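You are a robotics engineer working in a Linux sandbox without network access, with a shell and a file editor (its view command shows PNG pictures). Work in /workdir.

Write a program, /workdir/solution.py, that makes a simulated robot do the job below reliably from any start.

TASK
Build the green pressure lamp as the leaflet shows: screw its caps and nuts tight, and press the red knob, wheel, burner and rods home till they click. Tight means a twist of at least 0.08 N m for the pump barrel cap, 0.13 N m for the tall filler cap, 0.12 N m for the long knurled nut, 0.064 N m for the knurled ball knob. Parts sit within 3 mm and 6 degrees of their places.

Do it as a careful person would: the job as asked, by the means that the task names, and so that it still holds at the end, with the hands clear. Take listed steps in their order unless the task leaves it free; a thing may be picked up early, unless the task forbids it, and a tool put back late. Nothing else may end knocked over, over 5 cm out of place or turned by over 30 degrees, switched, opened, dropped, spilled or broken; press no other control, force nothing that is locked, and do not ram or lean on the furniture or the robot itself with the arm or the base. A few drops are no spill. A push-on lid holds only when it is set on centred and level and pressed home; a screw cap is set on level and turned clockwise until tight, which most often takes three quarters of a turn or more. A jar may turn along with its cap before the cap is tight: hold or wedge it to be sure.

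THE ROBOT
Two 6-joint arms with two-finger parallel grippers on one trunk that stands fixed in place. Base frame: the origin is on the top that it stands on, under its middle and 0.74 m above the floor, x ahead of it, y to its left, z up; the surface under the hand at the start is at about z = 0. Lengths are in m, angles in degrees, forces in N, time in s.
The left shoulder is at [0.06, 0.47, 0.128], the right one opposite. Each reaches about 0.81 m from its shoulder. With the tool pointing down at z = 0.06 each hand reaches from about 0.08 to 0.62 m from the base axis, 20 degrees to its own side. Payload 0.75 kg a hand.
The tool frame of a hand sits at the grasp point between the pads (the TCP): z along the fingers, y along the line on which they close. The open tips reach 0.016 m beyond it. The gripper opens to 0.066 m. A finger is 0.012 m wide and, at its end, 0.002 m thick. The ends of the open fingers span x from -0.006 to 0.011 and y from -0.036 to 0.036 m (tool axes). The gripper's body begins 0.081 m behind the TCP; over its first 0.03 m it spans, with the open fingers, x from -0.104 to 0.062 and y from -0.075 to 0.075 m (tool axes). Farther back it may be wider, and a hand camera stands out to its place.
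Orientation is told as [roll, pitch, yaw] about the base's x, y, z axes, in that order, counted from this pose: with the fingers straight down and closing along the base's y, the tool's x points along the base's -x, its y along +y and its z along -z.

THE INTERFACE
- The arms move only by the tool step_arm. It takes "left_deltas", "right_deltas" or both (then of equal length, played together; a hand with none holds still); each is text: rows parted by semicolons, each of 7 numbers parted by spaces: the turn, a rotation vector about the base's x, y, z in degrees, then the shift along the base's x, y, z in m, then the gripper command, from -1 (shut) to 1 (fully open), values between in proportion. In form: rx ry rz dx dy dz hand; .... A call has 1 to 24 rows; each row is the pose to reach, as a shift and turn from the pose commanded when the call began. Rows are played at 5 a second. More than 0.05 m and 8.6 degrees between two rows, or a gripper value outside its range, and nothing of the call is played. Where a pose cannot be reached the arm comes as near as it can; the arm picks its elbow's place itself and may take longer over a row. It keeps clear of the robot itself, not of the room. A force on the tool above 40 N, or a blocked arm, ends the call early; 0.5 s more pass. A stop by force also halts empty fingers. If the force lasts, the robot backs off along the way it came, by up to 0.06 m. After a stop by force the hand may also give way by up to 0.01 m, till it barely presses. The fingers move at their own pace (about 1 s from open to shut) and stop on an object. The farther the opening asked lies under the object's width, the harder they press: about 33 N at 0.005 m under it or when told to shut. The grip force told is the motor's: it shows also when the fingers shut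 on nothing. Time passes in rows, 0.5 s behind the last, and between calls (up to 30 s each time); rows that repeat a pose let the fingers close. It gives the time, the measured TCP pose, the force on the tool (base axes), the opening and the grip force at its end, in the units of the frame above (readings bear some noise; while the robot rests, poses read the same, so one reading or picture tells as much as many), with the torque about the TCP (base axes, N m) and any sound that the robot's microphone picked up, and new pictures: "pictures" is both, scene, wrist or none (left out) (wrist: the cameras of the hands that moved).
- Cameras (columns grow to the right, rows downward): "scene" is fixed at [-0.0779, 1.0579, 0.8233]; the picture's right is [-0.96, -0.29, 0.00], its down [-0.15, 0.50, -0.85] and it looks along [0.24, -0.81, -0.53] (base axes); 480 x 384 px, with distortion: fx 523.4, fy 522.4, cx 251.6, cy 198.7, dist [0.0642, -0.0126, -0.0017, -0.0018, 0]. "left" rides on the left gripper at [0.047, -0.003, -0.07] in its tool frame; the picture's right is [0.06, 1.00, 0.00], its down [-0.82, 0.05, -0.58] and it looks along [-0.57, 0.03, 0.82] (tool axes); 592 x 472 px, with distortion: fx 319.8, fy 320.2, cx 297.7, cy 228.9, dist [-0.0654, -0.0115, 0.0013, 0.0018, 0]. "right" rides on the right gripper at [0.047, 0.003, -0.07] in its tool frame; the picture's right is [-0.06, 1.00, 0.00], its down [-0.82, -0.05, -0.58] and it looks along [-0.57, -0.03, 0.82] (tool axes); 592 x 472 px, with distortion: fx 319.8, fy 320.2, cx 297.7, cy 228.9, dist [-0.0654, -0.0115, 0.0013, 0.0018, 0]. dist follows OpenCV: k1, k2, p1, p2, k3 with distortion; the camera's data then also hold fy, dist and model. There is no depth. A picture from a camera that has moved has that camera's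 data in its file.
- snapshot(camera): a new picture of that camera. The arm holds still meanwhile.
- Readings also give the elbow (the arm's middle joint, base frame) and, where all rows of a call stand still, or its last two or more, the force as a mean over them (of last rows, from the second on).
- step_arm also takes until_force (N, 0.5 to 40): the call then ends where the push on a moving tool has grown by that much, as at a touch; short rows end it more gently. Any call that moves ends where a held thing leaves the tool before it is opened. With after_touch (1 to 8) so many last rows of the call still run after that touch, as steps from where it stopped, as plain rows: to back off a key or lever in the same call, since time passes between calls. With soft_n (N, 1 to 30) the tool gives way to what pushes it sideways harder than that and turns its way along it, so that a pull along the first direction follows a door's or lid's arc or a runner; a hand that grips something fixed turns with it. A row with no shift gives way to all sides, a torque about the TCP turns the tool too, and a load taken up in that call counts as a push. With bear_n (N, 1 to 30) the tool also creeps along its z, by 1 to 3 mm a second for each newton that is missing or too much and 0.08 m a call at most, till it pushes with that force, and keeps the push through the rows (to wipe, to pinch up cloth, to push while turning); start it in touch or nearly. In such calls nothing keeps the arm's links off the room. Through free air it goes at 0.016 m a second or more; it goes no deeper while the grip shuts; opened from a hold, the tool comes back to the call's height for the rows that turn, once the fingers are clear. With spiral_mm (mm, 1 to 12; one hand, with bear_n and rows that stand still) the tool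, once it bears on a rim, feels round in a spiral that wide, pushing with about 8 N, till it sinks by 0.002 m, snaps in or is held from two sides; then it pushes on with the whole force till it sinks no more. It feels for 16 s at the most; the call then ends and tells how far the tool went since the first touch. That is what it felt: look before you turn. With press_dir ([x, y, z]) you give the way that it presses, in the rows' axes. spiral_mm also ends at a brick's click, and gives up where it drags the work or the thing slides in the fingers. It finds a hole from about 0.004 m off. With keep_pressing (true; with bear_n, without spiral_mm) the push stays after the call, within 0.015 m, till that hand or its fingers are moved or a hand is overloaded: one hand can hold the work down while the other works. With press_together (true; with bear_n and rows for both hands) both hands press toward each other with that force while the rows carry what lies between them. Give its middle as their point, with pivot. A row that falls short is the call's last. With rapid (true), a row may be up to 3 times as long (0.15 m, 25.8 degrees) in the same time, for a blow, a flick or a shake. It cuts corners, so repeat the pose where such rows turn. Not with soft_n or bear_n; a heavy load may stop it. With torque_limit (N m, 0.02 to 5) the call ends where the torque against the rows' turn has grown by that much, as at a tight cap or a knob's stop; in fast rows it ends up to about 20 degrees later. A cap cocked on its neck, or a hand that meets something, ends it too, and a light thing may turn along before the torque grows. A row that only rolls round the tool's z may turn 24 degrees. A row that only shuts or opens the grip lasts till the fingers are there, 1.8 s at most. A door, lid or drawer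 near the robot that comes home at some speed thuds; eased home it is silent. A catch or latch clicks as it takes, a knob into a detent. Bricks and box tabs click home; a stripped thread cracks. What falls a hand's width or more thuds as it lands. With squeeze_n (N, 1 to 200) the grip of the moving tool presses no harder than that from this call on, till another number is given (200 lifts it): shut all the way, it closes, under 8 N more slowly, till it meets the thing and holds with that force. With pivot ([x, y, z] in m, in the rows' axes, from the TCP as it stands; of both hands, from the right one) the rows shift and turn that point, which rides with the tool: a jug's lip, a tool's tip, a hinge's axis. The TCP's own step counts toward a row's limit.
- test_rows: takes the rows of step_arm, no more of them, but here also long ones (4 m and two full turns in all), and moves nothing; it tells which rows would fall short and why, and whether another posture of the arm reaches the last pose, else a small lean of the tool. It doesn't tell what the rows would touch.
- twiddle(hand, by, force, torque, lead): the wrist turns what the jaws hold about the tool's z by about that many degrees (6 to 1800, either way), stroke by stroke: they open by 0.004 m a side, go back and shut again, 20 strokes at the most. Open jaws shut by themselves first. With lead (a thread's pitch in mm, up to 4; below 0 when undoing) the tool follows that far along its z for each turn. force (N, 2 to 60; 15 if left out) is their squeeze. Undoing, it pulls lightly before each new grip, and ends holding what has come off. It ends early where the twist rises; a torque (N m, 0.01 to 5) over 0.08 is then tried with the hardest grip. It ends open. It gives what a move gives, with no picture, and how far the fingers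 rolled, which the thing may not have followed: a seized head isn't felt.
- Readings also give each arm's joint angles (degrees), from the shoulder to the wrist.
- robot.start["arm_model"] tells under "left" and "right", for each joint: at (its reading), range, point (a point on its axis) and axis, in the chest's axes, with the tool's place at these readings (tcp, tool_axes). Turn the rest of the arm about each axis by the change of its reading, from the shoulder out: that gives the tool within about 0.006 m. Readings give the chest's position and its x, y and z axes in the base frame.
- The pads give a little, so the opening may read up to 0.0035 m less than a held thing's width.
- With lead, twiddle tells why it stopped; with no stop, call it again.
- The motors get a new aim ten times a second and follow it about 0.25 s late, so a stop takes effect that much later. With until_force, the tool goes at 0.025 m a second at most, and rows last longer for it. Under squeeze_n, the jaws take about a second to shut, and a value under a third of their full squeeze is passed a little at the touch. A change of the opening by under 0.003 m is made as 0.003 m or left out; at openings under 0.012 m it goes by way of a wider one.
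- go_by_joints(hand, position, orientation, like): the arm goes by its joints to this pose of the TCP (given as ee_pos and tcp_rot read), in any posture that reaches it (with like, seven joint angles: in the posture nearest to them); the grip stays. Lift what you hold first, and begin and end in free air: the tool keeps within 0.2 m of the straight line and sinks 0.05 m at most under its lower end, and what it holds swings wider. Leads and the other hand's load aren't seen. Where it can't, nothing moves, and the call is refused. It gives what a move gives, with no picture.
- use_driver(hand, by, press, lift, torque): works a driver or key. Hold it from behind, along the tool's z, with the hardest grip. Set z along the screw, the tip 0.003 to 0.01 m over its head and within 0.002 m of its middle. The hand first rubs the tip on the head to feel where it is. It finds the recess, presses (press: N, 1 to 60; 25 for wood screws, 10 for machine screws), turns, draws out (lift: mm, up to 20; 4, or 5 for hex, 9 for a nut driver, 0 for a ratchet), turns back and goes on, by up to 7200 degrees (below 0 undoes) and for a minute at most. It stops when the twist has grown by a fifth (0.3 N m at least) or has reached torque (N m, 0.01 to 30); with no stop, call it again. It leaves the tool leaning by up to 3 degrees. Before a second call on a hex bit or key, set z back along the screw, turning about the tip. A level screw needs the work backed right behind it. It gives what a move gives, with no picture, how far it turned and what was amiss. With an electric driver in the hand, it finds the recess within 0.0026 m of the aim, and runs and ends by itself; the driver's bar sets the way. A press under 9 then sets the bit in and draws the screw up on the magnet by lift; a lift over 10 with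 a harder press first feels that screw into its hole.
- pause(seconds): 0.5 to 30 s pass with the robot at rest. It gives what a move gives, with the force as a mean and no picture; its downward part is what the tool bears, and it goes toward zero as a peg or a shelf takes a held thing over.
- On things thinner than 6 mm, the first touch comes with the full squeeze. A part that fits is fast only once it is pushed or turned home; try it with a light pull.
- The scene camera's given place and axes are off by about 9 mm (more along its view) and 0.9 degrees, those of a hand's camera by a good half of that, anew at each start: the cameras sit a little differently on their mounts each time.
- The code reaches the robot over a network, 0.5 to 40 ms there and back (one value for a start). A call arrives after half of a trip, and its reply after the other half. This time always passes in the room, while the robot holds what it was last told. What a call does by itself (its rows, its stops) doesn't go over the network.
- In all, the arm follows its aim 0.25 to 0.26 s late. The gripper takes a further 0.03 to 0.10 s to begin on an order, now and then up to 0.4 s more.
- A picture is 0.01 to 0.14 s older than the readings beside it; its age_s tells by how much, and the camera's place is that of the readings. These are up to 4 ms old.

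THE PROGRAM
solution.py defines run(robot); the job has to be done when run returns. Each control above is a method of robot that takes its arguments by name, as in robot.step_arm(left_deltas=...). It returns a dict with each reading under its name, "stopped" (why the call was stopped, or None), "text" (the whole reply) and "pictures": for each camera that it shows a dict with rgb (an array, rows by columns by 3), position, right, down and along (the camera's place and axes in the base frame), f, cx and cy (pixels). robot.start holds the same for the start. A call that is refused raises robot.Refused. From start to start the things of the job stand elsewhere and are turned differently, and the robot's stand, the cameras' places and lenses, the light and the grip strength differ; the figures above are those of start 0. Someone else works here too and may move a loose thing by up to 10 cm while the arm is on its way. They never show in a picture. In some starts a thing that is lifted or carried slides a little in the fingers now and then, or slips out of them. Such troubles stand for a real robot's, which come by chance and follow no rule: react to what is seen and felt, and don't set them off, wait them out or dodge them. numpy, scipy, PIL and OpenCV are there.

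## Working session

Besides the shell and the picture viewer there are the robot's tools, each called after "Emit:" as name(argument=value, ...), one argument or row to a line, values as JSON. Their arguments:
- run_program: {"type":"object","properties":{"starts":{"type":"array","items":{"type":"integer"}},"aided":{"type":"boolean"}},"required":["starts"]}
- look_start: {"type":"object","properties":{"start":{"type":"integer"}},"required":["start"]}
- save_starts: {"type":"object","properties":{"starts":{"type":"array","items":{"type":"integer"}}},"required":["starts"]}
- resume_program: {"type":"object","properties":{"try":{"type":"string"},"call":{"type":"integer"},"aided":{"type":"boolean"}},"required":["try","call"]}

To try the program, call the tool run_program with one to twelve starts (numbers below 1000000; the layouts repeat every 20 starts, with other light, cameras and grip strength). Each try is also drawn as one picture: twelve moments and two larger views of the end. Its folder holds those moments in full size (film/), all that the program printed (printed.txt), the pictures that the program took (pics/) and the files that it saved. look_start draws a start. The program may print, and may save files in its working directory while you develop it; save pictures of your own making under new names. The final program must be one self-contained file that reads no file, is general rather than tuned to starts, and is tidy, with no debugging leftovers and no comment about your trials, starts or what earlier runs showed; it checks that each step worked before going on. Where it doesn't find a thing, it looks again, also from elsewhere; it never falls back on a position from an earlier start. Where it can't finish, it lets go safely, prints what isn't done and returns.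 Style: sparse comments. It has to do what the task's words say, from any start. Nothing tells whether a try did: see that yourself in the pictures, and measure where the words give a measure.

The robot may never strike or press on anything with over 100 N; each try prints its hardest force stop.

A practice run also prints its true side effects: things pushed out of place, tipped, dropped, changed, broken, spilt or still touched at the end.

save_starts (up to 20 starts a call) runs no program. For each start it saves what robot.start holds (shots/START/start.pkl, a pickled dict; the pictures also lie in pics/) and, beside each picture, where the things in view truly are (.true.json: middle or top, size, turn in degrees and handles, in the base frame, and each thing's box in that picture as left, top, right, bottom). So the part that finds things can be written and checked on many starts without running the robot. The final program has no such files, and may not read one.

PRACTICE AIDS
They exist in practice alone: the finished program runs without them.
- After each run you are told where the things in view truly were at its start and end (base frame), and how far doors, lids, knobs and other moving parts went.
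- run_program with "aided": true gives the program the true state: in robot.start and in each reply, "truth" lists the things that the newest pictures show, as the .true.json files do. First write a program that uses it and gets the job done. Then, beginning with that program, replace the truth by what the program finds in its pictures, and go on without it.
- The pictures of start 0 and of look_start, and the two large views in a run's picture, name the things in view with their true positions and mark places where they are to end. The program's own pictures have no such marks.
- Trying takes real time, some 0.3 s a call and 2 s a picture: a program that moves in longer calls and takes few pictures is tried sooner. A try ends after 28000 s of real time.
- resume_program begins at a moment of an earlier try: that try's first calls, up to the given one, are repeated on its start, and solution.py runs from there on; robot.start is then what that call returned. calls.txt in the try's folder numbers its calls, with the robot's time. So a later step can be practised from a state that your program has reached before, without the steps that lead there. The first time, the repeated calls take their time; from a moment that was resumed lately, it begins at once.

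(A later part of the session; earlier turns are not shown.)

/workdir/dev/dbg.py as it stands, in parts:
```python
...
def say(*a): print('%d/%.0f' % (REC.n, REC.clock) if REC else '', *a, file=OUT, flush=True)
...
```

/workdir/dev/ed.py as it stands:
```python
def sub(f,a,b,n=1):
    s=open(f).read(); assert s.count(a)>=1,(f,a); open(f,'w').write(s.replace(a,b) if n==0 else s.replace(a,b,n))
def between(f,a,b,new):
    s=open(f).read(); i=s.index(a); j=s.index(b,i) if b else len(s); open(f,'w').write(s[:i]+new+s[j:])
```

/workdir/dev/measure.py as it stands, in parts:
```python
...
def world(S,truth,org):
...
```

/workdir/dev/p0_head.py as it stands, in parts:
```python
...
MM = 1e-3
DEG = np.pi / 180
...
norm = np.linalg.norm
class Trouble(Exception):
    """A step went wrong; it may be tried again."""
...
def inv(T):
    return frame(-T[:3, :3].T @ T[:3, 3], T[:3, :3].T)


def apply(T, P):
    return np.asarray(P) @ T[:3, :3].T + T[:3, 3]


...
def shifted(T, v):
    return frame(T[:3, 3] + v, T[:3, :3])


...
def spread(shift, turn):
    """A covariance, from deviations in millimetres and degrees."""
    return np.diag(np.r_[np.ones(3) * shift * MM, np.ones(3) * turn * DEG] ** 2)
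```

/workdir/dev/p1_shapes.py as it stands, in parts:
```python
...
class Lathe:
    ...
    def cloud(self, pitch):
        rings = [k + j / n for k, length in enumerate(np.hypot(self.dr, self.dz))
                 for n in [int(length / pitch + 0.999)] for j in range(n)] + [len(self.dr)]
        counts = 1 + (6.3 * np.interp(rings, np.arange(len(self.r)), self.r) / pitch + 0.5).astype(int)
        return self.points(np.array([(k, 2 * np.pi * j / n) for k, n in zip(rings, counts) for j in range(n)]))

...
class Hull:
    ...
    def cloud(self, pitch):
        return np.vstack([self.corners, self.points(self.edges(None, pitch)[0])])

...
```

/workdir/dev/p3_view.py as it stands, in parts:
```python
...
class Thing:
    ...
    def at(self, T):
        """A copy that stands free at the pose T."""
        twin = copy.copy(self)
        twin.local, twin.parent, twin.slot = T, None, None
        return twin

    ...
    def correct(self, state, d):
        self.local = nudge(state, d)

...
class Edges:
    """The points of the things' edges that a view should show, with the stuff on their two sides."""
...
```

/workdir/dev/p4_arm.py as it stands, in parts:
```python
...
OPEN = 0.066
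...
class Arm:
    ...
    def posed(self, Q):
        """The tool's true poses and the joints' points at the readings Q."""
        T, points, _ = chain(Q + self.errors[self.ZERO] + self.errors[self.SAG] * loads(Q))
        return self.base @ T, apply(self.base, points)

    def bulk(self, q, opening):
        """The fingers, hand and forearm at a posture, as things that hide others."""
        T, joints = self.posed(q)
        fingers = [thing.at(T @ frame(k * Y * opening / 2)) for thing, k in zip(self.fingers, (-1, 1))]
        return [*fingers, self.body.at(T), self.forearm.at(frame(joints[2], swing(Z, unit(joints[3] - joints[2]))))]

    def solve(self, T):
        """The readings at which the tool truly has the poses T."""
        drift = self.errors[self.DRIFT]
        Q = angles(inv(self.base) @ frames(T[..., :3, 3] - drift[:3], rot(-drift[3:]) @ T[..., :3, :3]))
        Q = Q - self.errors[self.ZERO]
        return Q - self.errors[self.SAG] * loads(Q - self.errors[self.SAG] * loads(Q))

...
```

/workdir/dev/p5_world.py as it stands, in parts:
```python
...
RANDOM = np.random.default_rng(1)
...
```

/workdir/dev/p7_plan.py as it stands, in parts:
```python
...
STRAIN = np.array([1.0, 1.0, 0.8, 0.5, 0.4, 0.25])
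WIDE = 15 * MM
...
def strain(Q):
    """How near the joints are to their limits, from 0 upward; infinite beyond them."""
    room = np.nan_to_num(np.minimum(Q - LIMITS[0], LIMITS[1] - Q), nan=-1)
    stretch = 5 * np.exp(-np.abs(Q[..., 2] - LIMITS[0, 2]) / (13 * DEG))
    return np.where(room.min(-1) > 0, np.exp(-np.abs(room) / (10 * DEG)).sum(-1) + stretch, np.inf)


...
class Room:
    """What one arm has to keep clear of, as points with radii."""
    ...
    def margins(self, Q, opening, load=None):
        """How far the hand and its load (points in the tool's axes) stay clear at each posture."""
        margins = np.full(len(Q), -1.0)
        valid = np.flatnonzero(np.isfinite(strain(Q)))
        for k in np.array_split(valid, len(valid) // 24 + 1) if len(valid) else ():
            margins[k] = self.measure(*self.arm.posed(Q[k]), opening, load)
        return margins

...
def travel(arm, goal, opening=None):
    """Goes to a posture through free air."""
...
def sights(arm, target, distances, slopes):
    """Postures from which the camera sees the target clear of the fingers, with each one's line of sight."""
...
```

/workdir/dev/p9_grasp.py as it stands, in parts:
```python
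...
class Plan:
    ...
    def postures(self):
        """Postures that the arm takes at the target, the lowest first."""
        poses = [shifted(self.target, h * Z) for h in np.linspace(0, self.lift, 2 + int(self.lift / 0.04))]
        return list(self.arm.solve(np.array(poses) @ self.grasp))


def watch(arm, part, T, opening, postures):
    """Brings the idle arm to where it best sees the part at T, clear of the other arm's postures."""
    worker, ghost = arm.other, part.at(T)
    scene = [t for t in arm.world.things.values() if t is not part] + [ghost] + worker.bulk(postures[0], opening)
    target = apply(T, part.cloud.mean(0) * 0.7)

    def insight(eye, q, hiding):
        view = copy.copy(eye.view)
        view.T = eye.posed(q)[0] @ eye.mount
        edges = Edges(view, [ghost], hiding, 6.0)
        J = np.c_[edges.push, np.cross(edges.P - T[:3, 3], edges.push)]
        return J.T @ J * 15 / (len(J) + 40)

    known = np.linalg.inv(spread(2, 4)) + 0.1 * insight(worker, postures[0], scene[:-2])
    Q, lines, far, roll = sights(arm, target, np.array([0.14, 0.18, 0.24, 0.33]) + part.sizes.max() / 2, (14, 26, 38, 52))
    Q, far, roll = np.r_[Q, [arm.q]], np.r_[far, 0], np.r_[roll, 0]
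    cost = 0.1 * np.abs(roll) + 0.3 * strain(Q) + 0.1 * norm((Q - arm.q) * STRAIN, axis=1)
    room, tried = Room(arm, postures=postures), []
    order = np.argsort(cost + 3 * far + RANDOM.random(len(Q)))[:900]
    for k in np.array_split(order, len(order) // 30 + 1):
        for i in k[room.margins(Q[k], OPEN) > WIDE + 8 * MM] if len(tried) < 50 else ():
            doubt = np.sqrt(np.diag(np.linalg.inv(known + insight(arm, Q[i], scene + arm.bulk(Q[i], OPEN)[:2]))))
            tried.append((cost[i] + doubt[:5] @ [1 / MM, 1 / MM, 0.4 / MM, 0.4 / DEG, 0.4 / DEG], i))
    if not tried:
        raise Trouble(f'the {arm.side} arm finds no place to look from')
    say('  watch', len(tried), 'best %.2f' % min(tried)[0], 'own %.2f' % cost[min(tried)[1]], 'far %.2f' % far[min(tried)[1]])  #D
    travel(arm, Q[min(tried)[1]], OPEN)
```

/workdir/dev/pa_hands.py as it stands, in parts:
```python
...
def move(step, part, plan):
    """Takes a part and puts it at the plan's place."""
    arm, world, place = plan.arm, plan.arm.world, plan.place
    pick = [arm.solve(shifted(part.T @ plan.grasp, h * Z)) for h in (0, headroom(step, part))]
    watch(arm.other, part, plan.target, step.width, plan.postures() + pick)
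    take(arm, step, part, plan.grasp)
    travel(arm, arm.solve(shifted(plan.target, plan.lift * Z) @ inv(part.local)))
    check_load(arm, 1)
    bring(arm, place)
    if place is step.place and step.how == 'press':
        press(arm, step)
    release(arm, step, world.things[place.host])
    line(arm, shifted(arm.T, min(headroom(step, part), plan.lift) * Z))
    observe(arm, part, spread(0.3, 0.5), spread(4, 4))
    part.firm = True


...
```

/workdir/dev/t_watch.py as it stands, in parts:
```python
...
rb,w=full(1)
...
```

```bash
cd /workdir/dev; cat dbg.py exp6.py t_plan.py t_watch.py t_grasp.py off.py ed.py build.py
```

```text
# ---- development logging
import os, pickle, time, traceback, sys
np.set_printoptions(precision=2, suppress=True, linewidth=200)
START = int(os.getcwd().split('start')[-1]) if 'start' in os.getcwd() else -1
OUT, LOG = open('out.txt', 'w'), open('log.pkl', 'wb')
class Rec:
    def __init__(s, robot):
        s.r, s.start, s.Refused, s.n, s.clock = robot, robot.start, robot.Refused, 0, 0
    def __getattr__(s, name):
        def f(**k):
            try: r = getattr(s.r, name)(**k)
            except s.Refused as e:
                say('REFUSED', name, e); pickle.dump((name, k, str(e)), LOG); raise
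            s.n += 1; s.clock = r.get('clock', s.clock)
            pickle.dump((name, k, {**r, 'pictures': {c: {a: b for a, b in p.items() if a != 'rgb'} for c, p in (r.get('pictures') or {}).items()}}), LOG); LOG.flush()
            extra = [l for l in r.get('text', '').split('\n') if l and not l.startswith(('clock', 'left', 'right', 'chest'))]
            if name != 'snapshot' and (extra or r.get('stopped')): say('   >>', name, r.get('stopped'), '|'.join(extra)[:400])
            return r
        return f
REC = None
def say(*a): print('%d/%.0f' % (REC.n, REC.clock) if REC else '', *a, file=OUT, flush=True)
def pose(T): return '(%.1f %.1f %.1f|%.1f %.1f %.1f)' % (*T[:3, 3] / MM, *rotvec(T[:3, :3]) / DEG)
_fit = World.fit
def fit_logged(self, views, things, *a, **k):
    before = [t.T for t in things]; cam = views[0].arm.camera()
    for view in views:
        if not hasattr(view, 'n'): view.n = REC.n
    q = _fit(self, views, things, *a, **k)
    say('  fit', ''.join(v.arm.side[0] + str(v.n) for v in views), [t.name for t in things] if len(things) < 4 else len(things), '%.2f' % q, self.count, 'cam %.1f' % (norm(gap(cam, views[0].T)[:3]) / MM),
        ' '.join('%s %.1f' % (t.name, norm(gap(t.T, b)[:3]) / MM) for t, b in zip(things, before) if norm(gap(t.T, b)[:3]) > .5 * MM))
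    note(self, views, things, q)
    return q
def note(self, views, things, q):
    for view in views: pickle.dump(('fit', view.n, dict(side=view.arm.side, T=view.arm.camera(), q=q, hand={a.side: (a.T, a.opening) for a in self.arms}, fitted=[t.name for t in things], things={n: t.T for n, t in self.things.items()})), LOG)
_track = track
def track(views, part, *a):
    r = _track(views, part, *a); note(views[0].arm.world, views, [part], r); return r
World.fit = fit_logged
def wrap_run(f):
    def run(robot):
        global REC
        REC = Rec(robot); t0 = time.time()
        pickle.dump(('start', None, {**robot.start, 'pictures': {c: {a: b for a, b in p.items() if a != 'rgb'} for c, p in robot.start['pictures'].items()}}), LOG)
        try: f(REC)
        except Exception: say(traceback.format_exc())
        say('END wall %.0f cpu %.0f' % (time.time() - t0, time.process_time())); LOG.flush()
    return run
def report(world):
    import json, glob
    NAMES={'leather-cupped plunger':'plunger','fuel strainer':'strainer','perforated collar':'collar','burner plate':'plate','brass heat baffle':'baffle','straight generator':'generator','clean glass globe':'globe','frame top ring':'ring','green enamel hood':'hood','pump barrel cap':'pump cap','red pump knob':'knob','tall filler cap':'filler cap','black valve handwheel':'wheel','long knurled nut':'nut','twin-mantle burner':'burner'}
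    tr = {NAMES.get(t['name']): np.array(t['centre']) for f in glob.glob(f'/workdir/shots/{START%20}/pics/*.true.json') for t in json.load(open(f))['things']}
    org = np.r_[tr['plate'][:2] - [.11, .175], 0]
    say('SURVEY', ' '.join('%s:%s' % (n, 'MISSING' if n not in world.things else '%.0f' % (norm(apply(world.things[n].T, (world.things[n].cloud.max(0) + world.things[n].cloud.min(0)) / 2) - tr[n] + org) / MM) if n in tr else pose(world.things[n].T)) for n in ZONES))

import io, glob
class _P(pickle.Pickler):
    def persistent_id(s, o):
        if isinstance(o, Rec): return 'robot'
        if isinstance(o, type) and globals().get(o.__name__) is o and o.__module__ == Rec.__module__: return o.__name__
class _U(pickle.Unpickler):
    def persistent_load(s, k): return REC if k == 'robot' else globals()[k]
def checkpoint(world, tag):
    data = dict(P=world.P, members=[m.side if isinstance(m, Arm) else m.name for m in world.members],
                arms={a.side: {k: v for k, v in vars(a).items() if k not in ('world', 'other', 'fingers', 'held', 'body', 'forearm', 'view')} for a in world.arms},
                things={n: (t.local, None if t.parent is None else t.parent.name, t.slot, t.firm) for n, t in world.kit.items()}, known=list(world.things))
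    pickle.dump(data, open('ck_%.1f.pkl' % REC.clock, 'wb')); say('CHECKPOINT', tag)
def restore(robot):
    f = sorted(glob.glob('/workdir/runs/*_start%d/ck_%.1f.pkl' % (START, robot.start['clock'])))[-1]
    d = pickle.load(open(f, 'rb')); world = World.__new__(World)
    world.robot, world.P, world.sounds = robot, d['P'], []
    world.board = Thing('board', SHAPES['board'])
    world.kit = {name: Thing(name, SHAPES[name.rstrip(' 1234')]) for name in ('tank', *PARTS)}
    for n, (local, parent, slot, firm) in d['things'].items():
        t = world.kit[n]; t.local, t.parent, t.slot, t.firm = local, world.kit.get(parent, world.board if parent == 'board' else None), slot, firm
    world.things = {n: world.kit.get(n, world.board) for n in d['known']}
    world.arms = [Arm.__new__(Arm), Arm.__new__(Arm)]; world.left, world.right = world.arms
    for a, side, o in zip(world.arms, ('left', 'right'), world.arms[::-1]):
        vars(a).update(d['arms'][side]); a.world, a.other, a.held = world, o, None
        a.fingers = [Thing('finger', FINGERS[k], frame(k * Y * a.opening / 2), parent=a) for k in (-1, 1)]
        a.body, a.forearm = Thing('hand', HAND, parent=a), Thing('forearm', FOREARM)
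    for a in world.arms: world.snap(a)
    world.members = [getattr(world, n) if n in ('left', 'right') else world.kit[n] for n in d['members']]
    say('RESTORED', f); return world
def begin(robot):
    if robot.start['clock'] > 1: return restore(robot)
    world = World(robot); survey(world); report(world); checkpoint(world, 'survey'); return world
STEP = {s.name: s for s in STEPS}
def tighten_exp(world, step, mode, strokes=9):
    part = world.things[step.name]
    cost, arm, grasp, angle = min((stroke_of(a, step, part) for a in world.arms), key=lambda r: r[0])
    start = part.T @ grasp
    sweep = [arm.solve(part.T @ frame(R=rot(-Z * a)) @ grasp) for a in np.linspace(0, angle, 7)] + [arm.solve(shifted(start, headroom(step, part) * Z))]
    watch(arm.other, part, part.T, step.width, sweep)
    approach(arm, step, part, grasp)
    straight, after = start[2, 2] < -0.995, 0
    for stroke in range(strokes):
        close(arm, step)
        axis, start, q6 = part.T[:3, 3], arm.T, arm.q[5]
        n = int(angle / ((30 if straight else 15) * DEG) + .5) if mode == 'A' else 1
        opt = {} if mode == 'A' else dict(torque_limit=1.5 * step.twist)
        for k in range(n):
            ok = roll(arm, angle / n, **opt) if straight else circle(arm, axis, start, (k * angle / n, (k + 1) * angle / n), **opt)
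            say('     turn', ok, 'q6 %.1f' % (arm.q[5] / DEG), apply(arm.T, AXLE) / MM, arm.force, 'Mz %.2f Mtool %.2f' % (arm.moment[2], arm.moment @ arm.reading[:3, 2]), (angles(arm.command) - arm.q) / DEG, 'op %.1f' % (arm.opening / MM), world.sounds)
        after += (not ok) or (straight and (angles(arm.command) - arm.q)[5] > 1.3 * DEG)
        done = -rotvec(arm.T[:3, :3] @ start[:3, :3].T)[2] if not straight else arm.q[5] - q6
        relax(arm)
        arm.grip(step.width + 1.5 * PLAY)
        world.jostle(1)
        observe(arm, part, spread([.2, .2, .8], [.3, .3, 0]), spread([2, 2, 2], [2, 2, 0]))
        say('   stroke', stroke, pose(part.local), 'tank', pose(world.things['tank'].T))
        if after >= 3: break
        roll(arm, -done) if straight else circle(arm, axis, start, (done, 0))
        steer(arm, shifted(part.T @ grasp, -1 * MM * Z), AXLE, 3)
    line(arm, shifted(arm.T, headroom(step, part) * Z))
    observe(arm, part, spread(.5, 1), spread(3, 3))

def nut_looks(world):
    if 'nut' not in world.things: return
    nut = world.things['nut']; c = apply(nut.T, Z * 15 * MM); a = np.arctan2(nut.T[1, 2], nut.T[0, 2]) / DEG
    for way in (a, a + 180):
        try:
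            aim(world.right, c, way, 35, 0.15); v = look(world.right); track([v], nut, spread(1, 2), spread(4, 6)); say('NUT', REC.n, pose(nut.T), (inv(nut.T) @ v.T)[:3, 3] / MM)
        except Trouble as t: say(t)

def run(robot):
    world = begin(robot)
    P = ['collar', 'plate', 'baffle', 'generator', 'burner', 'rod 1', 'rod 2', 'rod 3', 'rod 4', 'globe', 'ring', 'hood', 'ball']
    names, mode = {20: (['plunger', 'pump cap', 'knob'], 'A'), 22: (['strainer', 'filler cap'], 'A'), 24: (['strainer', 'wheel', 'filler cap'], 'B'),
                   27: (['plunger', 'pump cap', 'knob'], 'B'), 28: (P, 'A'), 21: (P, 'B')}[START]
    if names != P: nut_looks(world)
    for n in names:
        say('STEP', n); build_in(world, STEP[n]); checkpoint(world, n)
        if STEP[n].how == 'screw': tighten_exp(world, STEP[n], mode); checkpoint(world, n + ' tight')
run = wrap_run(run)
from off import *
class Sim:
    """ideal robot"""
    def __init__(s,start): s.start=start;s.now=dict(start);s.w=None;s.rows=0;s.calls=0
    def step_arm(s,**k):
        for a in s.w.arms:
            r=k.get(a.side+'_deltas')
            if r:
                R=np.array([[float(v) for v in x.split()] for x in r.split(';')]);s.rows+=len(R);s.calls+=1
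                assert len(R)<=24 and np.isfinite(R).all()
                T=nudge(a.command,np.r_[R[-1,3:6],R[-1,:3]*DEG]);q=angles(T);q=q-a.lag(q)[0];T=shifted(chain(q)[0],a.shoulder)
                s.now[a.side+'_ee_pos']=T[:3,3];s.now[a.side+'_tcp_rot']=Rotation.from_matrix(T[:3,:3]@np.diag([-1.,1,-1])).as_euler('xyz',degrees=True)
                s.now[a.side+'_joint angles']=np.insert(q*a.signs/DEG,2,0);s.now[a.side+'_opening']=(R[-1,6]+1)/2*OPEN
        s.now['stopped']=None;s.now['text']='';return s.now
def mkworld(st):
    rb=Sim(pickle.load(open(f'../shots/{st}/start.pkl','rb')));w=World(rb);rb.w=w
    org=origin(truth_of(st))
    for a in w.arms: a.errors[:2]=-org[:2];a.correct(a.errors,0)
    w.put('tank',spot(0,0,12),spread([.7,.7,.1],[.1,.1,1]))
    return rb,w
if __name__=='__main__':
  for st in(0,14,1,7):
    rb,w=mkworld(st)
    for arm,t,way,sl,far in[(w.left,(0,30,60),-60,55,.3),(w.right,(0,-40,60),60,55,.3),(w.right,(-30,-300,20),20,70,.28),(w.right,(-30,-300,20),-40,60,.28),(w.right,(110,-220,20),20,55,.32),(w.right,(-150,-150,10),70,65,.28),(w.left,(0,260,20),-30,65,.3)]:
        t0=time.time();aim(arm,np.array(t)*MM,way,sl,far)
        d=np.array(t)*MM-arm.camera()[:3,3]
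        print(st,arm.side,arm.q/DEG,arm.T[:3,3]*1e3,'%.0f %.0f %.0f'%(np.arctan2(d[1],d[0])/DEG,np.arcsin(-d[2]/norm(d))/DEG,norm(d)*1e3),rb.rows,'%.2fs'%(time.time()-t0))
from t_grasp import *
rb,w=full(1)
for a in w.arms: a.view=View(rb.start['pictures'][a.side],a.camera(),a.wood)
for step in STEPS[:8]:
    part=w.things[step.name];t0=time.time()
    plan=min((Plan(arm, step, part, [step.place]) for arm in w.arms), key=lambda plan: plan.cost);arm=plan.arm
    t1=time.time();watch(arm.other,part,plan.target,step.width,plan.postures())
    d=plan.target[:3,3]-arm.other.camera()[:3,3];print('   %.1f %.1f s'%(t1-t0,time.time()-t1),'way %.0f slope %.0f far %.0f'%(np.arctan2(d[1],d[0])/DEG,np.arcsin(-d[2]/norm(d))/DEG,norm(d)*1e3),'tool y',(plan.target@plan.grasp)[:3,1])
    w.put(step.name,step.place.local,spread(1,1),w.things['tank'])
from t_plan import *
import sys
say=lambda *a:print(*a)
import off; off.say=say
def full(st):
    rb,w=mkworld(st);tr=truth_of(st);o=origin(tr)
    for n,T in HOMES.items(): w.put(n,T,spread(1,1))
    for n in ZONES:
        if n in('burner',): continue
        c=np.array(tr[n]['centre'])-o if n in tr else np.array([-.15,-.06,0])
        if n=='nut': c=np.array([-.1,-.2,0])
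        w.put(n,frame(np.r_[c[:2],floor(c)]),spread(1,1))
    return rb,w
if __name__=='__main__':
  for st in map(int,sys.argv[1:]):
    rb,w=full(st);tank=w.things['tank'];print('START',st)
    for step in STEPS:
        arm,part=getattr(w,step.side),w.things[step.name]
        p=Plan(arm,step,part,[step.place])
        w.put(step.name,step.place.local,spread(1,1),tank)
        if step.how=='screw':
            for a in w.arms: stroke_of(a,step,part)
        w.put(step.name,shifted(step.place.local,-step.deeper*Z),spread(1,1),tank)
import pickle,json,sys,os,time,glob
sys.path.insert(0,'/workdir/dev')
import build
say=lambda *a:None
def pose(T): return '(%.1f %.1f %.1f|%.1f %.1f %.1f)' % (*T[:3, 3] / MM, *rotvec(T[:3, :3]) / DEG)
exec(build.source())
from sheet import sheet
if os.path.exists('/tmp/a.png'): os.remove('/tmp/a.png')
np.set_printoptions(precision=2,suppress=True,linewidth=200)
class Fake:
    def __init__(s,start): s.start=start;s.now=start
    def step_arm(s,**k): return s.now
    def snapshot(s,camera): return s.now
def draw(view,E,k=1,crop=None,col=(255,0,255),gam=.8):
    im=(255*(view.rgb[:,:,::-1].clip(0,255)/255)**gam).astype(np.uint8)
    im=cv2.resize(im,None,fx=k,fy=k,interpolation=cv2.INTER_CUBIC)
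    if E is not None:
        u,v=view.pixels(E.uv)
        for a,b in zip((u+.5)*k-.5,(v+.5)*k-.5): cv2.circle(im,(int(a*16),int(b*16)),int(11 if k<3 else 18),col,-1,cv2.LINE_AA,4)
    if crop is not None:
        c=np.array(view.pixels(view.project(np.array([crop[0]]))))[:,0]*k; h=crop[1]
        im=cv2.getRectSubPix(im,(2*h,2*h),(float(c[0]),float(c[1])))
    return im[::-1,::-1]
NAMES={'leather-cupped plunger':'plunger','fuel strainer':'strainer','perforated collar':'collar','burner plate':'plate','brass heat baffle':'baffle','straight generator':'generator','clean glass globe':'globe','frame top ring':'ring','green enamel hood':'hood','pump barrel cap':'pump cap','red pump knob':'knob','tall filler cap':'filler cap','black valve handwheel':'wheel','long knurled nut':'nut','twin-mantle burner':'burner','frame rod':'rod'}
def truth_of(st):
    o={}
    for f in glob.glob(f'/workdir/shots/{st%20}/pics/*.true.json'):
        j=json.load(open(f))
        for t in (j if isinstance(j,list) else j.get('things',j.get('truth'))): o[NAMES.get(t['name'],t['name'])]=t
    return o
def origin(tr): return np.array([tr['plate']['centre'][0]-.110,tr['plate']['centre'][1]-.175,0])
def load_log(run):
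    d=glob.glob(f'/workdir/runs/{run}')[0];f=open(d+'/log.pkl','rb');L=[]
    try:
        while 1: L.append(pickle.load(f))
    except (EOFError,pickle.UnpicklingError): pass
    calls={};fits={};n=0
    for a,b,c in L:
        if a=='start': calls[0]=('start',{},c)
        elif a=='fit': fits.setdefault(b,[]).append(c)
        elif a!='note' and not isinstance(c,str): n+=1;calls[n]=(a,b,c)
    return d,calls,fits
def pic(d,calls,n,cam=None):
    P=calls[n][2]['pictures'];cam=cam or list(P)[0]
    k=sum(cam in calls[i][2]['pictures'] for i in range(n))
    F=sorted(glob.glob(f'{d}/pics/*_{cam}.png'),key=lambda f:int(os.path.basename(f).split('_')[0]))
    return {**P[cam],'rgb':cv2.imread(F[k])[:,:,::-1]}
def logged_view(d,calls,fits,n,k=-1):
    f=fits[n][k];v=View(pic(d,calls,n),f['T'],(4.78,.235,-.415));v.n=n;v.side=f['side']
    v.things={m:Thing(m,SHAPES[m.rstrip(' 1234')],T) for m,T in f['things'].items()}
    v.fingers=[Thing('finger',FINGERS[s],T@frame(s*Y*o/2)) for T,o in f['hand'].values() for s in(-1,1)]
    v.scene=[*v.things.values(),*v.fingers];v.fitted=f['fitted'];return v
def show(items,cols=3,k=1,crop=None,only=None,plain=False):
    ims=[];lab=[]
    for run,ns in items:
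        d,calls,fits=load_log(run)
        for n in ns:
            if n in fits:
                v=logged_view(d,calls,fits,n);th=[t for t in v.scene if only is None or t.name in only]
                c=None if crop is None else ((apply(v.things[crop[0]].T,np.array(crop[1])*MM) if isinstance(crop[0],str) else np.array(crop[1])*MM),crop[2])
                if plain: ims.append(draw(v,None,k,c));lab.append(n)
                ims.append(draw(v,Edges(v,th,v.scene,4),k,c))
            else: ims.append(pic(d,calls,n)['rgb'][::-1,::-1,::-1])
            lab.append(f'{run[-3:]} {n}')
    sheet(ims,cols,labels=lab)
class Replay:
    def __init__(s,run):
        s.d,s.calls,s.fits=load_log(run);s.n=0;s.start=s.calls[0][2]
    def next_view(s,w):
        while s.n+1 in s.calls:
            a,k,r=s.calls[s.n+1]
            if a=='snapshot':
                v=w.snap(w.left if k['camera']=='left' else w.right);v.n=s.n;return v
            w.call('step_arm')
    def step_arm(s,**k): s.n+=1;return s.calls[s.n][2]
    def snapshot(s,camera): s.n+=1;return {'pictures':{camera:pic(s.d,s.calls,s.n)}}
def joint_log(run,side,n0,n1):
    d,calls,fits=load_log(run)
    rb=Fake(calls[0][2]);w=World(rb);a=getattr(w,side);cmd=None;D=[]
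    for n in range(1,n1+1):
        name,k,r=calls[n]
        if name=='snapshot': continue
        if name=='go_by_joints' and k['hand']==side: cmd=shifted(read_pose(k['position'],k['orientation']),-a.shoulder)
        elif k.get(side+'_deltas') and cmd is not None:
            R=np.array(k[side+'_deltas'].split(';')[-1].split(),float);cmd=nudge(cmd,np.r_[R[3:6],R[:3]*DEG])
        else: continue
        a.read(r)
        if cmd is not None and n>=n0:
            T,J=jacobian(a.q);D.append(np.r_[n,(angles(cmd)-a.q)/DEG,J.T@np.r_[a.force,a.moment],a.force,a.reading[2,3]*1e3,a.q/DEG,r[side+'_grip_force']])
    return np.array(D)
def sub(f,a,b,n=1):
    s=open(f).read(); assert s.count(a)>=1,(f,a); open(f,'w').write(s.replace(a,b) if n==0 else s.replace(a,b,n))
def between(f,a,b,new):
    s=open(f).read(); i=s.index(a); j=s.index(b,i) if b else len(s); open(f,'w').write(s[:i]+new+s[j:])
import re,json,glob,sys
D='/workdir/dev/'
def fill(s,P,nd=1): return re.sub(r'\$(\w+)',lambda m:('%g'%round(P[m[1]],nd)) if nd<4 else repr(float(P[m[1]])),s)
def source(upto='pz',dev=True):
    P=json.load(open(D+'params.json'))
    s=''.join(fill(open(f).read(),P) for f in sorted(glob.glob(D+'p[0-9a-z]_*.py')) if f[len(D):][:2]<=upto)
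    return s if dev else ''.join(l for l in s.splitlines(True) if not l.rstrip().endswith('#D'))
if __name__=='__main__':
    s=source(dev=len(sys.argv)>1)
    for f in sys.argv[1:]: s+='\n\n'+open(D+f).read()
    compile(s,'solution.py','exec');open('/workdir/solution.py','w').write(s);print(len(s.split('\n')),'lines')
```

```bash
cd /workdir/dev; export OMP_NUM_THREADS=1; python - <<'E'
from ed import *
sub('t_plan.py',"for a in w.arms: a.errors[:2]=-org[:2];a.correct(a.errors,0)","for a in w.arms: a.errors[:2]=-org[:2];a.correct(a.errors,0);a.sure=True")
E
timeout 500 python t_watch.py 2>&1 | grep -v '^  plan' | cut -c1-200
```

```text
  watch 52 best 5.81 own 0.16 far 0.26
   0.7 0.4 s way -105 slope 16 far 258 tool y [-0. -1.  0.]
  watch 52 best 3.05 own 0.03 far 0.00
   0.5 0.4 s way -105 slope 6 far 248 tool y [0.87 0.5  0.  ]
  watch 51 best 3.40 own 0.18 far 0.25
   0.6 0.4 s way -74 slope 16 far 250 tool y [ 0.87  0.5  -0.  ]
  watch 50 best 2.95 own 0.13 far 0.19
   0.3 0.4 s way -120 slope 16 far 190 tool y [-0.87  0.5   0.  ]
  watch 53 best 2.64 own 0.21 far 0.19
   0.3 0.4 s way -135 slope 14 far 187 tool y [ 0.26 -0.97  0.  ]
  watch 55 best 2.04 own 0.09 far 0.19
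   0.3 0.4 s way -105 slope 16 far 192 tool y [-0.97  0.26  0.  ]
  watch 54 best 1.42 own 0.18 far 0.20
   1.3 0.5 s way 105 slope 27 far 206 tool y [ 0.71  0.71 -0.  ]
  watch 52 best 0.74 own 0.05 far 0.17
   1.0 0.6 s way 104 slope 28 far 177 tool y [-0.97  0.26  0.  ]
```

```bash
cd /workdir/dev; export OMP_NUM_THREADS=1; python - <<'E'
from ed import *
between('p9_grasp.py','def watch(',None,'''def watch(arm, part, poses, grasp, opening, postures):
    """Brings the idle arm to where it best sees the part, held at the poses, clear of the other arm's postures."""
    worker, stages = arm.other, []

    def insight(eye, q, ghost, hiding):
        view = copy.copy(eye.view)
        view.T = eye.posed(q)[0] @ eye.mount
        edges = Edges(view, [ghost], hiding, 6.0)
        J = np.c_[edges.push, np.cross(edges.P - ghost.T[:3, 3], edges.push)]
        return J.T @ J * 15 / (len(J) + 40)

    def doubt(q):
        fingers = arm.bulk(q, OPEN)[:2]
        variances = [np.diag(np.linalg.inv(known + insight(arm, q, ghost, scene + fingers))) for ghost, scene, known in stages]
        return np.average(np.sqrt(variances) @ np.r_[np.array([1, 1, 0.4]) / MM, np.array([0.4, 0.4, 0]) / DEG],
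                          weights=(2, 1)[:len(poses)])

    for T in poses:
        ghost, q = part.at(T), worker.solve(T @ grasp)
        scene = [t for t in arm.world.things.values() if t is not part] + [ghost] + worker.bulk(q, opening)
        stages.append((ghost, scene, np.linalg.inv(spread(2, 4)) + 0.1 * insight(worker, q, ghost, scene[:-2])))
    target = np.mean([apply(T, part.cloud.mean(0) * 0.7) for T in poses], 0)
    Q, lines, far, roll = sights(arm, target, np.array([0.14, 0.18, 0.24, 0.33]) + part.sizes.max() / 2, (14, 26, 38, 52))
    Q, far, roll = np.r_[Q, [arm.q]], np.r_[far, 0], np.r_[roll, 0]
    cost = 0.1 * np.abs(roll) + 0.3 * strain(Q) + 0.1 * norm((Q - arm.q) * STRAIN, axis=1)
    room, tried = Room(arm, postures=postures), []
    order = np.argsort(cost + 3 * far + RANDOM.random(len(Q)))[:900]
    for k in np.array_split(order, len(order) // 30 + 1):
        if len(tried) < 50:
            tried += [(cost[i] + doubt(Q[i]), i) for i in k[room.margins(Q[k], OPEN) > WIDE + 8 * MM]]
    if not tried:
        raise Trouble(f'the {arm.side} arm finds no place to look from')
    say('  watch', len(tried), 'best %.2f' % min(tried)[0], 'own %.2f' % cost[min(tried)[1]], 'far %.2f' % far[min(tried)[1]])  #D
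    travel(arm, Q[min(tried)[1]], OPEN)
''')
sub('pa_hands.py',"    watch(arm.other, part, plan.target, step.width, plan.postures() + pick)","    stages = [shifted(plan.target, (plan.lift - 12 * MM) * Z), plan.target]\n    watch(arm.other, part, stages, plan.grasp, step.width, plan.postures() + pick)")
sub('exp6.py',"watch(arm.other, part, part.T, step.width, sweep)","watch(arm.other, part, [part.T], grasp, step.width, sweep)")
sub('t_watch.py',"watch(arm.other,part,plan.target,step.width,plan.postures())","watch(arm.other,part,[shifted(plan.target, (plan.lift - 12 * MM) * Z), plan.target],plan.grasp,step.width,plan.postures())")
E
timeout 500 python t_watch.py 2>&1 | grep -v '^  plan' | cut -c1-200; python build.py dbg.py exp6.py
```

```text
  watch 50 best 3.59 own 0.17 far 0.26
   0.7 0.6 s way -106 slope 33 far 273 tool y [-0. -1.  0.]
  watch 58 best 2.76 own 0.19 far 0.19
   0.5 0.6 s way -105 slope 17 far 189 tool y [0.87 0.5  0.  ]
  watch 52 best 3.14 own 0.08 far 0.19
   0.6 0.5 s way -104 slope 19 far 191 tool y [ 0.87  0.5  -0.  ]
  watch 53 best 2.62 own 0.08 far 0.19
   0.3 0.6 s way -120 slope 18 far 193 tool y [-0.87  0.5   0.  ]
  watch 57 best 2.62 own 0.06 far 0.19
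   0.3 0.5 s way -120 slope 18 far 190 tool y [ 0.26 -0.97  0.  ]
  watch 54 best 1.98 own 0.04 far 0.19
   0.3 0.6 s way -105 slope 19 far 195 tool y [-0.97  0.26  0.  ]
  watch 60 best 1.24 own 0.11 far 0.20
   1.2 0.7 s way 90 slope 35 far 224 tool y [ 0.71  0.71 -0.  ]
  watch 52 best 0.76 own 0.06 far 0.17
   1.0 1.0 s way 106 slope 28 far 178 tool y [-0.97  0.26  0.  ]
1822 lines
```

Emit:
run_program(
  starts=[20,22,24,27,28,21],
)

```text
start 20: the program ran to its end; ended at 281 s after 253 calls; force stops 1, the hardest at 46 N; side effects: none; picture: runs/012_start20/film.png
truly, at the start (base frame, m): leather-cupped plunger middle [0.3, -0.345, 0.045], turned -90.0 degrees; fuel strainer middle [0.265, -0.359, 0.023], turned 176.0 degrees; perforated collar middle [0.229, 0.117, 0.035], turned 16.0 degrees; burner plate middle [0.42, 0.145, 0.029], turned -90.0 degrees; brass heat baffle middle [0.255, 0.232, 0.027], turned -90.0 degrees; straight generator middle [0.3, -0.285, 0.057], turned -90.0 degrees; clean glass globe middle [0.43, -0.2, 0.062], turned -90.0 degrees; frame top ring middle [0.42, 0.3, 0.027], turned -90.0 degrees; green enamel hood middle [0.471, -0.37, 0.039], turned 122.0 degrees; pump barrel cap middle [0.263, -0.3, 0.019], turned 107.0 degrees; red pump knob middle [0.356, -0.407, 0.02], turned 177.0 degrees; tall filler cap middle [0.207, -0.263, 0.023], turned -112.0 degrees; black valve handwheel middle [0.225, -0.415, 0.019], turned -90.0 degrees; long knurled nut middle [0.154, -0.115, 0.011], turned -84.0 degrees; twin-mantle burner middle [0.324, -0.168, 0.032], turned -130.0 degrees; frame rod middle [0.215, 0.31, 0.059], turned -90.0 degrees
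truly, at the end (base frame, m): fuel strainer middle [0.265, -0.359, 0.023], turned 176.0 degrees; perforated collar middle [0.229, 0.117, 0.035], turned 16.0 degrees; burner plate middle [0.42, 0.145, 0.029], turned -90.0 degrees; brass heat baffle middle [0.255, 0.232, 0.027], turned -90.0 degrees; straight generator middle [0.3, -0.285, 0.057], turned -90.0 degrees; clean glass globe middle [0.43, -0.2, 0.062], turned -90.0 degrees; frame top ring middle [0.42, 0.3, 0.027], turned -90.0 degrees; green enamel hood middle [0.471, -0.37, 0.039], turned 122.0 degrees; pump barrel cap middle [0.339, -0.078, 0.087], turned 74.0 degrees; red pump knob middle [0.356, -0.407, 0.02], turned 177.0 degrees; tall filler cap middle [0.207, -0.263, 0.023], turned -112.0 degrees; black valve handwheel middle [0.225, -0.415, 0.019], turned -90.0 degrees; long knurled nut middle [0.154, -0.115, 0.011], turned -84.0 degrees; twin-mantle burner middle [0.325, -0.169, 0.032], turned -129.0 degrees; frame rod middle [0.215, 0.31, 0.059], turned -90.0 degrees; frame rod middle [0.248, 0.355, 0.059], turned -90.0 degrees

start 22: the program ran to its end; ended at 294 s after 251 calls; force stops 1, the hardest at 49 N; side effects: none; picture: runs/012_start22/film.png
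truly, at the start (base frame, m): leather-cupped plunger middle [0.35, -0.345, 0.045], turned -90.0 degrees; fuel strainer middle [0.372, -0.381, 0.023], turned 123.0 degrees; perforated collar middle [0.305, 0.125, 0.035], turned -90.0 degrees; burner plate middle [0.47, 0.145, 0.029], turned -90.0 degrees; brass heat baffle middle [0.305, 0.232, 0.027], turned -90.0 degrees; straight generator middle [0.35, -0.285, 0.057], turned -90.0 degrees; clean glass globe middle [0.48, -0.2, 0.062], turned -90.0 degrees; frame top ring middle [0.47, 0.3, 0.027], turned -90.0 degrees; green enamel hood middle [0.52, -0.361, 0.039], turned -82.0 degrees; pump barrel cap middle [0.407, -0.287, 0.019], turned -81.0 degrees; red pump knob middle [0.275, -0.364, 0.02], turned -90.0 degrees; tall filler cap middle [0.289, -0.268, 0.023], turned -95.0 degrees; black valve handwheel middle [0.275, -0.415, 0.019], turned -90.0 degrees; long knurled nut middle [0.193, -0.188, 0.011], turned 12.0 degrees; twin-mantle burner middle [0.316, -0.148, 0.032], turned 87.0 degrees; frame rod middle [0.265, 0.31, 0.059], turned -90.0 degrees
truly, at the end (base frame, m): perforated collar middle [0.305, 0.125, 0.035], turned -90.0 degrees; burner plate middle [0.47, 0.145, 0.029], turned -90.0 degrees; brass heat baffle middle [0.305, 0.232, 0.027], turned -90.0 degrees; clean glass globe middle [0.48, -0.2, 0.062], turned -90.0 degrees; frame top ring middle [0.47, 0.3, 0.027], turned -90.0 degrees; green enamel hood middle [0.52, -0.361, 0.039], turned -82.0 degrees; pump barrel cap middle [0.407, -0.287, 0.019], turned -81.0 degrees; red pump knob middle [0.275, -0.364, 0.02], turned -90.0 degrees; tall filler cap middle [0.378, 0.017, 0.1], turned 14.0 degrees; black valve handwheel middle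 [0.275, -0.415, 0.019], turned -90.0 degrees; long knurled nut middle [0.193, -0.188, 0.011], turned 12.0 degrees; twin-mantle burner middle [0.316, -0.148, 0.032], turned 87.0 degrees; frame rod middle [0.265, 0.31, 0.059], turned -90.0 degrees; frame rod middle [0.298, 0.355, 0.059], turned -90.0 degrees; frame rod middle [0.331, 0.31, 0.059], turned -90.0 degrees; frame rod middle [0.364, 0.355, 0.059], turned -90.0 degrees

start 24: the program ran to its end; ended at 72 s after 36 calls; force stops 0; side effects: none; picture: runs/012_start24/film.png
truly, at the start (base frame, m): leather-cupped plunger middle [0.35, -0.395, 0.045], turned -90.0 degrees; fuel strainer middle [0.382, -0.301, 0.023], turned 48.0 degrees; perforated collar middle [0.25, 0.07, 0.035], turned -153.0 degrees; burner plate middle [0.47, 0.095, 0.029], turned -90.0 degrees; brass heat baffle middle [0.305, 0.182, 0.027], turned -90.0 degrees; straight generator middle [0.35, -0.335, 0.057], turned -90.0 degrees; clean glass globe middle [0.48, -0.25, 0.062], turned -90.0 degrees; frame top ring middle [0.47, 0.25, 0.027], turned -90.0 degrees; green enamel hood middle [0.5, -0.405, 0.039], turned -94.0 degrees; pump barrel cap middle [0.275, -0.363, 0.019], turned -90.0 degrees; red pump knob middle [0.275, -0.414, 0.02], turned -90.0 degrees; tall filler cap middle [0.311, -0.308, 0.023], turned -176.0 degrees; black valve handwheel middle [0.275, -0.465, 0.019], turned -90.0 degrees; long knurled nut middle [0.241, -0.114, 0.022], turned 142.0 degrees; twin-mantle burner middle [0.359, -0.215, 0.034], turned 115.0 degrees; frame rod middle [0.265, 0.26, 0.059], turned -90.0 degrees
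truly, at the end (base frame, m): leather-cupped plunger middle [0.35, -0.395, 0.045], turned -90.0 degrees; fuel strainer middle [0.396, -0.369, 0.023], turned 49.0 degrees; perforated collar middle [0.25, 0.07, 0.035], turned -153.0 degrees; burner plate middle [0.47, 0.095, 0.029], turned -90.0 degrees; brass heat baffle middle [0.305, 0.182, 0.027], turned -90.0 degrees; straight generator middle [0.35, -0.335, 0.057], turned -90.0 degrees; clean glass globe middle [0.48, -0.25, 0.062], turned -90.0 degrees; frame top ring middle [0.47, 0.25, 0.027], turned -90.0 degrees; green enamel hood middle [0.5, -0.405, 0.039], turned -94.0 degrees; pump barrel cap middle [0.275, -0.363, 0.019], turned -90.0 degrees; red pump knob middle [0.275, -0.414, 0.02], turned -90.0 degrees; tall filler cap middle [0.311, -0.308, 0.023], turned -176.0 degrees; black valve handwheel middle [0.275, -0.465, 0.019], turned -90.0 degrees; long knurled nut middle [0.241, -0.114, 0.022], turned 142.0 degrees; twin-mantle burner middle [0.359, -0.215, 0.034], turned 115.0 degrees; frame rod middle [0.265, 0.26, 0.059], turned -90.0 degrees

start 27: the program ran to its end; ended at 309 s after 290 calls; force stops 0; side effects: none; picture: runs/012_start27/film.png
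truly, at the start (base frame, m): leather-cupped plunger middle [0.3, -0.395, 0.045], turned -90.0 degrees; fuel strainer middle [0.268, -0.303, 0.023], turned 150.0 degrees; perforated collar middle [0.184, 0.071, 0.035], turned 162.0 degrees; burner plate middle [0.42, 0.095, 0.029], turned -90.0 degrees; brass heat baffle middle [0.255, 0.182, 0.027], turned -90.0 degrees; straight generator middle [0.3, -0.335, 0.057], turned -90.0 degrees; clean glass globe middle [0.456, -0.154, 0.062], turned 176.0 degrees; frame top ring middle [0.42, 0.25, 0.027], turned -90.0 degrees; green enamel hood middle [0.42, -0.405, 0.039], turned -90.0 degrees; pump barrel cap middle [0.257, -0.368, 0.019], turned -110.0 degrees; red pump knob middle [0.225, -0.414, 0.02], turned -90.0 degrees; tall filler cap middle [0.225, -0.312, 0.023], turned -90.0 degrees; black valve handwheel middle [0.225, -0.465, 0.019], turned -90.0 degrees; long knurled nut middle [0.123, -0.217, 0.011], turned 88.0 degrees; twin-mantle burner middle [0.3, -0.226, 0.033], turned 109.0 degrees; frame rod middle [0.215, 0.26, 0.059], turned -90.0 degrees
truly, at the end (base frame, m): fuel strainer middle [0.268, -0.303, 0.023], turned 150.0 degrees; perforated collar middle [0.184, 0.071, 0.035], turned 162.0 degrees; burner plate middle [0.42, 0.095, 0.029], turned -90.0 degrees; brass heat baffle middle [0.255, 0.182, 0.027], turned -90.0 degrees; straight generator middle [0.3, -0.335, 0.057], turned -90.0 degrees; clean glass globe middle [0.456, -0.154, 0.062], turned 176.0 degrees; frame top ring middle [0.42, 0.25, 0.027], turned -90.0 degrees; green enamel hood middle [0.42, -0.405, 0.039], turned -90.0 degrees; pump barrel cap middle [0.307, -0.139, 0.087], turned -111.0 degrees; red pump knob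 middle [0.307, -0.139, 0.106], turned -155.0 degrees; tall filler cap middle [0.225, -0.312, 0.023], turned -90.0 degrees; black valve handwheel middle [0.225, -0.465, 0.019], turned -90.0 degrees; long knurled nut middle [0.123, -0.217, 0.011], turned 88.0 degrees; twin-mantle burner middle [0.3, -0.226, 0.033], turned 109.0 degrees; frame rod middle [0.215, 0.26, 0.059], turned -90.0 degrees; frame rod middle [0.248, 0.305, 0.059], turned -90.0 degrees

start 28: the program ran to its end; ended at 662 s after 724 calls; force stops 0; side effects: gl globe is still touched; gl ring is still touched; picture: runs/012_start28/film.png
truly, at the start (base frame, m): leather-cupped plunger middle [0.3, -0.345, 0.045], turned -90.0 degrees; fuel strainer middle [0.275, -0.421, 0.023], turned 33.0 degrees; perforated collar middle [0.255, 0.125, 0.035], turned -90.0 degrees; burner plate middle [0.42, 0.145, 0.029], turned -90.0 degrees; brass heat baffle middle [0.255, 0.232, 0.027], turned -90.0 degrees; straight generator middle [0.3, -0.285, 0.057], turned -90.0 degrees; clean glass globe middle [0.412, -0.188, 0.062], turned 102.0 degrees; frame top ring middle [0.42, 0.3, 0.027], turned -90.0 degrees; green enamel hood middle [0.445, -0.379, 0.039], turned -155.0 degrees; pump barrel cap middle [0.264, -0.362, 0.019], turned 2.0 degrees; red pump knob middle [0.244, -0.313, 0.02], turned 135.0 degrees; tall filler cap middle [0.225, -0.262, 0.023], turned -90.0 degrees; black valve handwheel middle [0.225, -0.415, 0.019], turned -90.0 degrees; long knurled nut middle [0.196, -0.208, 0.022], turned -170.0 degrees; twin-mantle burner middle [0.292, -0.2, 0.094], turned -90.0 degrees; frame rod middle [0.215, 0.31, 0.059], turned -90.0 degrees
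truly, at the end (base frame, m): leather-cupped plunger middle [0.3, -0.345, 0.045], turned -90.0 degrees; fuel strainer middle [0.275, -0.421, 0.023], turned 33.0 degrees; burner plate middle [0.31, -0.03, 0.129], turned -91.0 degrees; brass heat baffle middle [0.31, -0.03, 0.13], turned -89.0 degrees; straight generator middle [0.283, -0.03, 0.169], turned -133.0 degrees; clean glass globe middle [0.309, -0.031, 0.175], turned 38.0 degrees; frame top ring middle [0.31, -0.031, 0.228], turned 91.0 degrees; green enamel hood middle [0.445, -0.379, 0.039], turned -155.0 degrees; pump barrel cap middle [0.264, -0.362, 0.019], turned 2.0 degrees; red pump knob middle [0.244, -0.313, 0.02], turned 135.0 degrees; tall filler cap middle [0.225, -0.262, 0.023], turned -90.0 degrees; black valve handwheel middle [0.225, -0.415, 0.019], turned -90.0 degrees; long knurled nut middle [0.196, -0.208, 0.022], turned -170.0 degrees; twin-mantle burner middle [0.296, -0.03, 0.204], turned -91.0 degrees; frame rod middle [0.268, 0.017, 0.173], turned -43.0 degrees; frame rod middle [0.352, 0.011, 0.174], turned -49.0 degrees

start 21: the program ran to its end; ended at 913 s after 953 calls; force stops 0; side effects: none; picture: runs/012_start21/film.png
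truly, at the start (base frame, m): leather-cupped plunger middle [0.35, -0.345, 0.045], turned -90.0 degrees; fuel strainer middle [0.35, -0.405, 0.025], turned -90.0 degrees; perforated collar middle [0.305, 0.125, 0.035], turned -90.0 degrees; burner plate middle [0.47, 0.145, 0.029], turned -90.0 degrees; brass heat baffle middle [0.305, 0.232, 0.027], turned -90.0 degrees; straight generator middle [0.35, -0.285, 0.057], turned -90.0 degrees; clean glass globe middle [0.473, -0.206, 0.062], turned -166.0 degrees; frame top ring middle [0.47, 0.3, 0.027], turned -90.0 degrees; green enamel hood middle [0.471, -0.414, 0.039], turned 93.0 degrees; pump barrel cap middle [0.275, -0.313, 0.019], turned -90.0 degrees; red pump knob middle [0.421, -0.319, 0.02], turned 91.0 degrees; tall filler cap middle [0.275, -0.262, 0.023], turned -90.0 degrees; black valve handwheel middle [0.275, -0.415, 0.019], turned -90.0 degrees; long knurled nut middle [0.179, -0.156, 0.01], turned 109.0 degrees; twin-mantle burner middle [0.342, -0.2, 0.094], turned -90.0 degrees; frame rod middle [0.265, 0.31, 0.059], turned -90.0 degrees
truly, at the end (base frame, m): leather-cupped plunger middle [0.35, -0.345, 0.045], turned -90.0 degrees; fuel strainer middle [0.35, -0.405, 0.025], turned -90.0 degrees; burner plate middle [0.361, -0.027, 0.128], turned -93.0 degrees; brass heat baffle middle [0.36, -0.027, 0.13], turned -93.0 degrees; clean glass globe middle [0.361, -0.026, 0.175], turned 150.0 degrees; frame top ring middle [0.359, -0.027, 0.216], turned 179.0 degrees; green enamel hood middle [0.361, -0.026, 0.244], turned -132.0 degrees; pump barrel cap middle [0.275, -0.313, 0.019], turned -90.0 degrees; tall filler cap middle [0.275, -0.262, 0.023], turned -90.0 degrees; black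 valve handwheel middle [0.275, -0.415, 0.019], turned -90.0 degrees; long knurled nut middle [0.179, -0.156, 0.01], turned 109.0 degrees; twin-mantle burner middle [0.347, -0.026, 0.204], turned -94.0 degrees; frame rod middle [0.32, 0.017, 0.173], turned -18.0 degrees; frame rod middle [0.41, 0.014, 0.173], turned -47.0 degrees; knurled ball knob middle [0.36, -0.027, 0.287], turned -136.0 degrees; green lamp fount middle [0.36, -0.027, 0.076], turned -93.0 degrees
```

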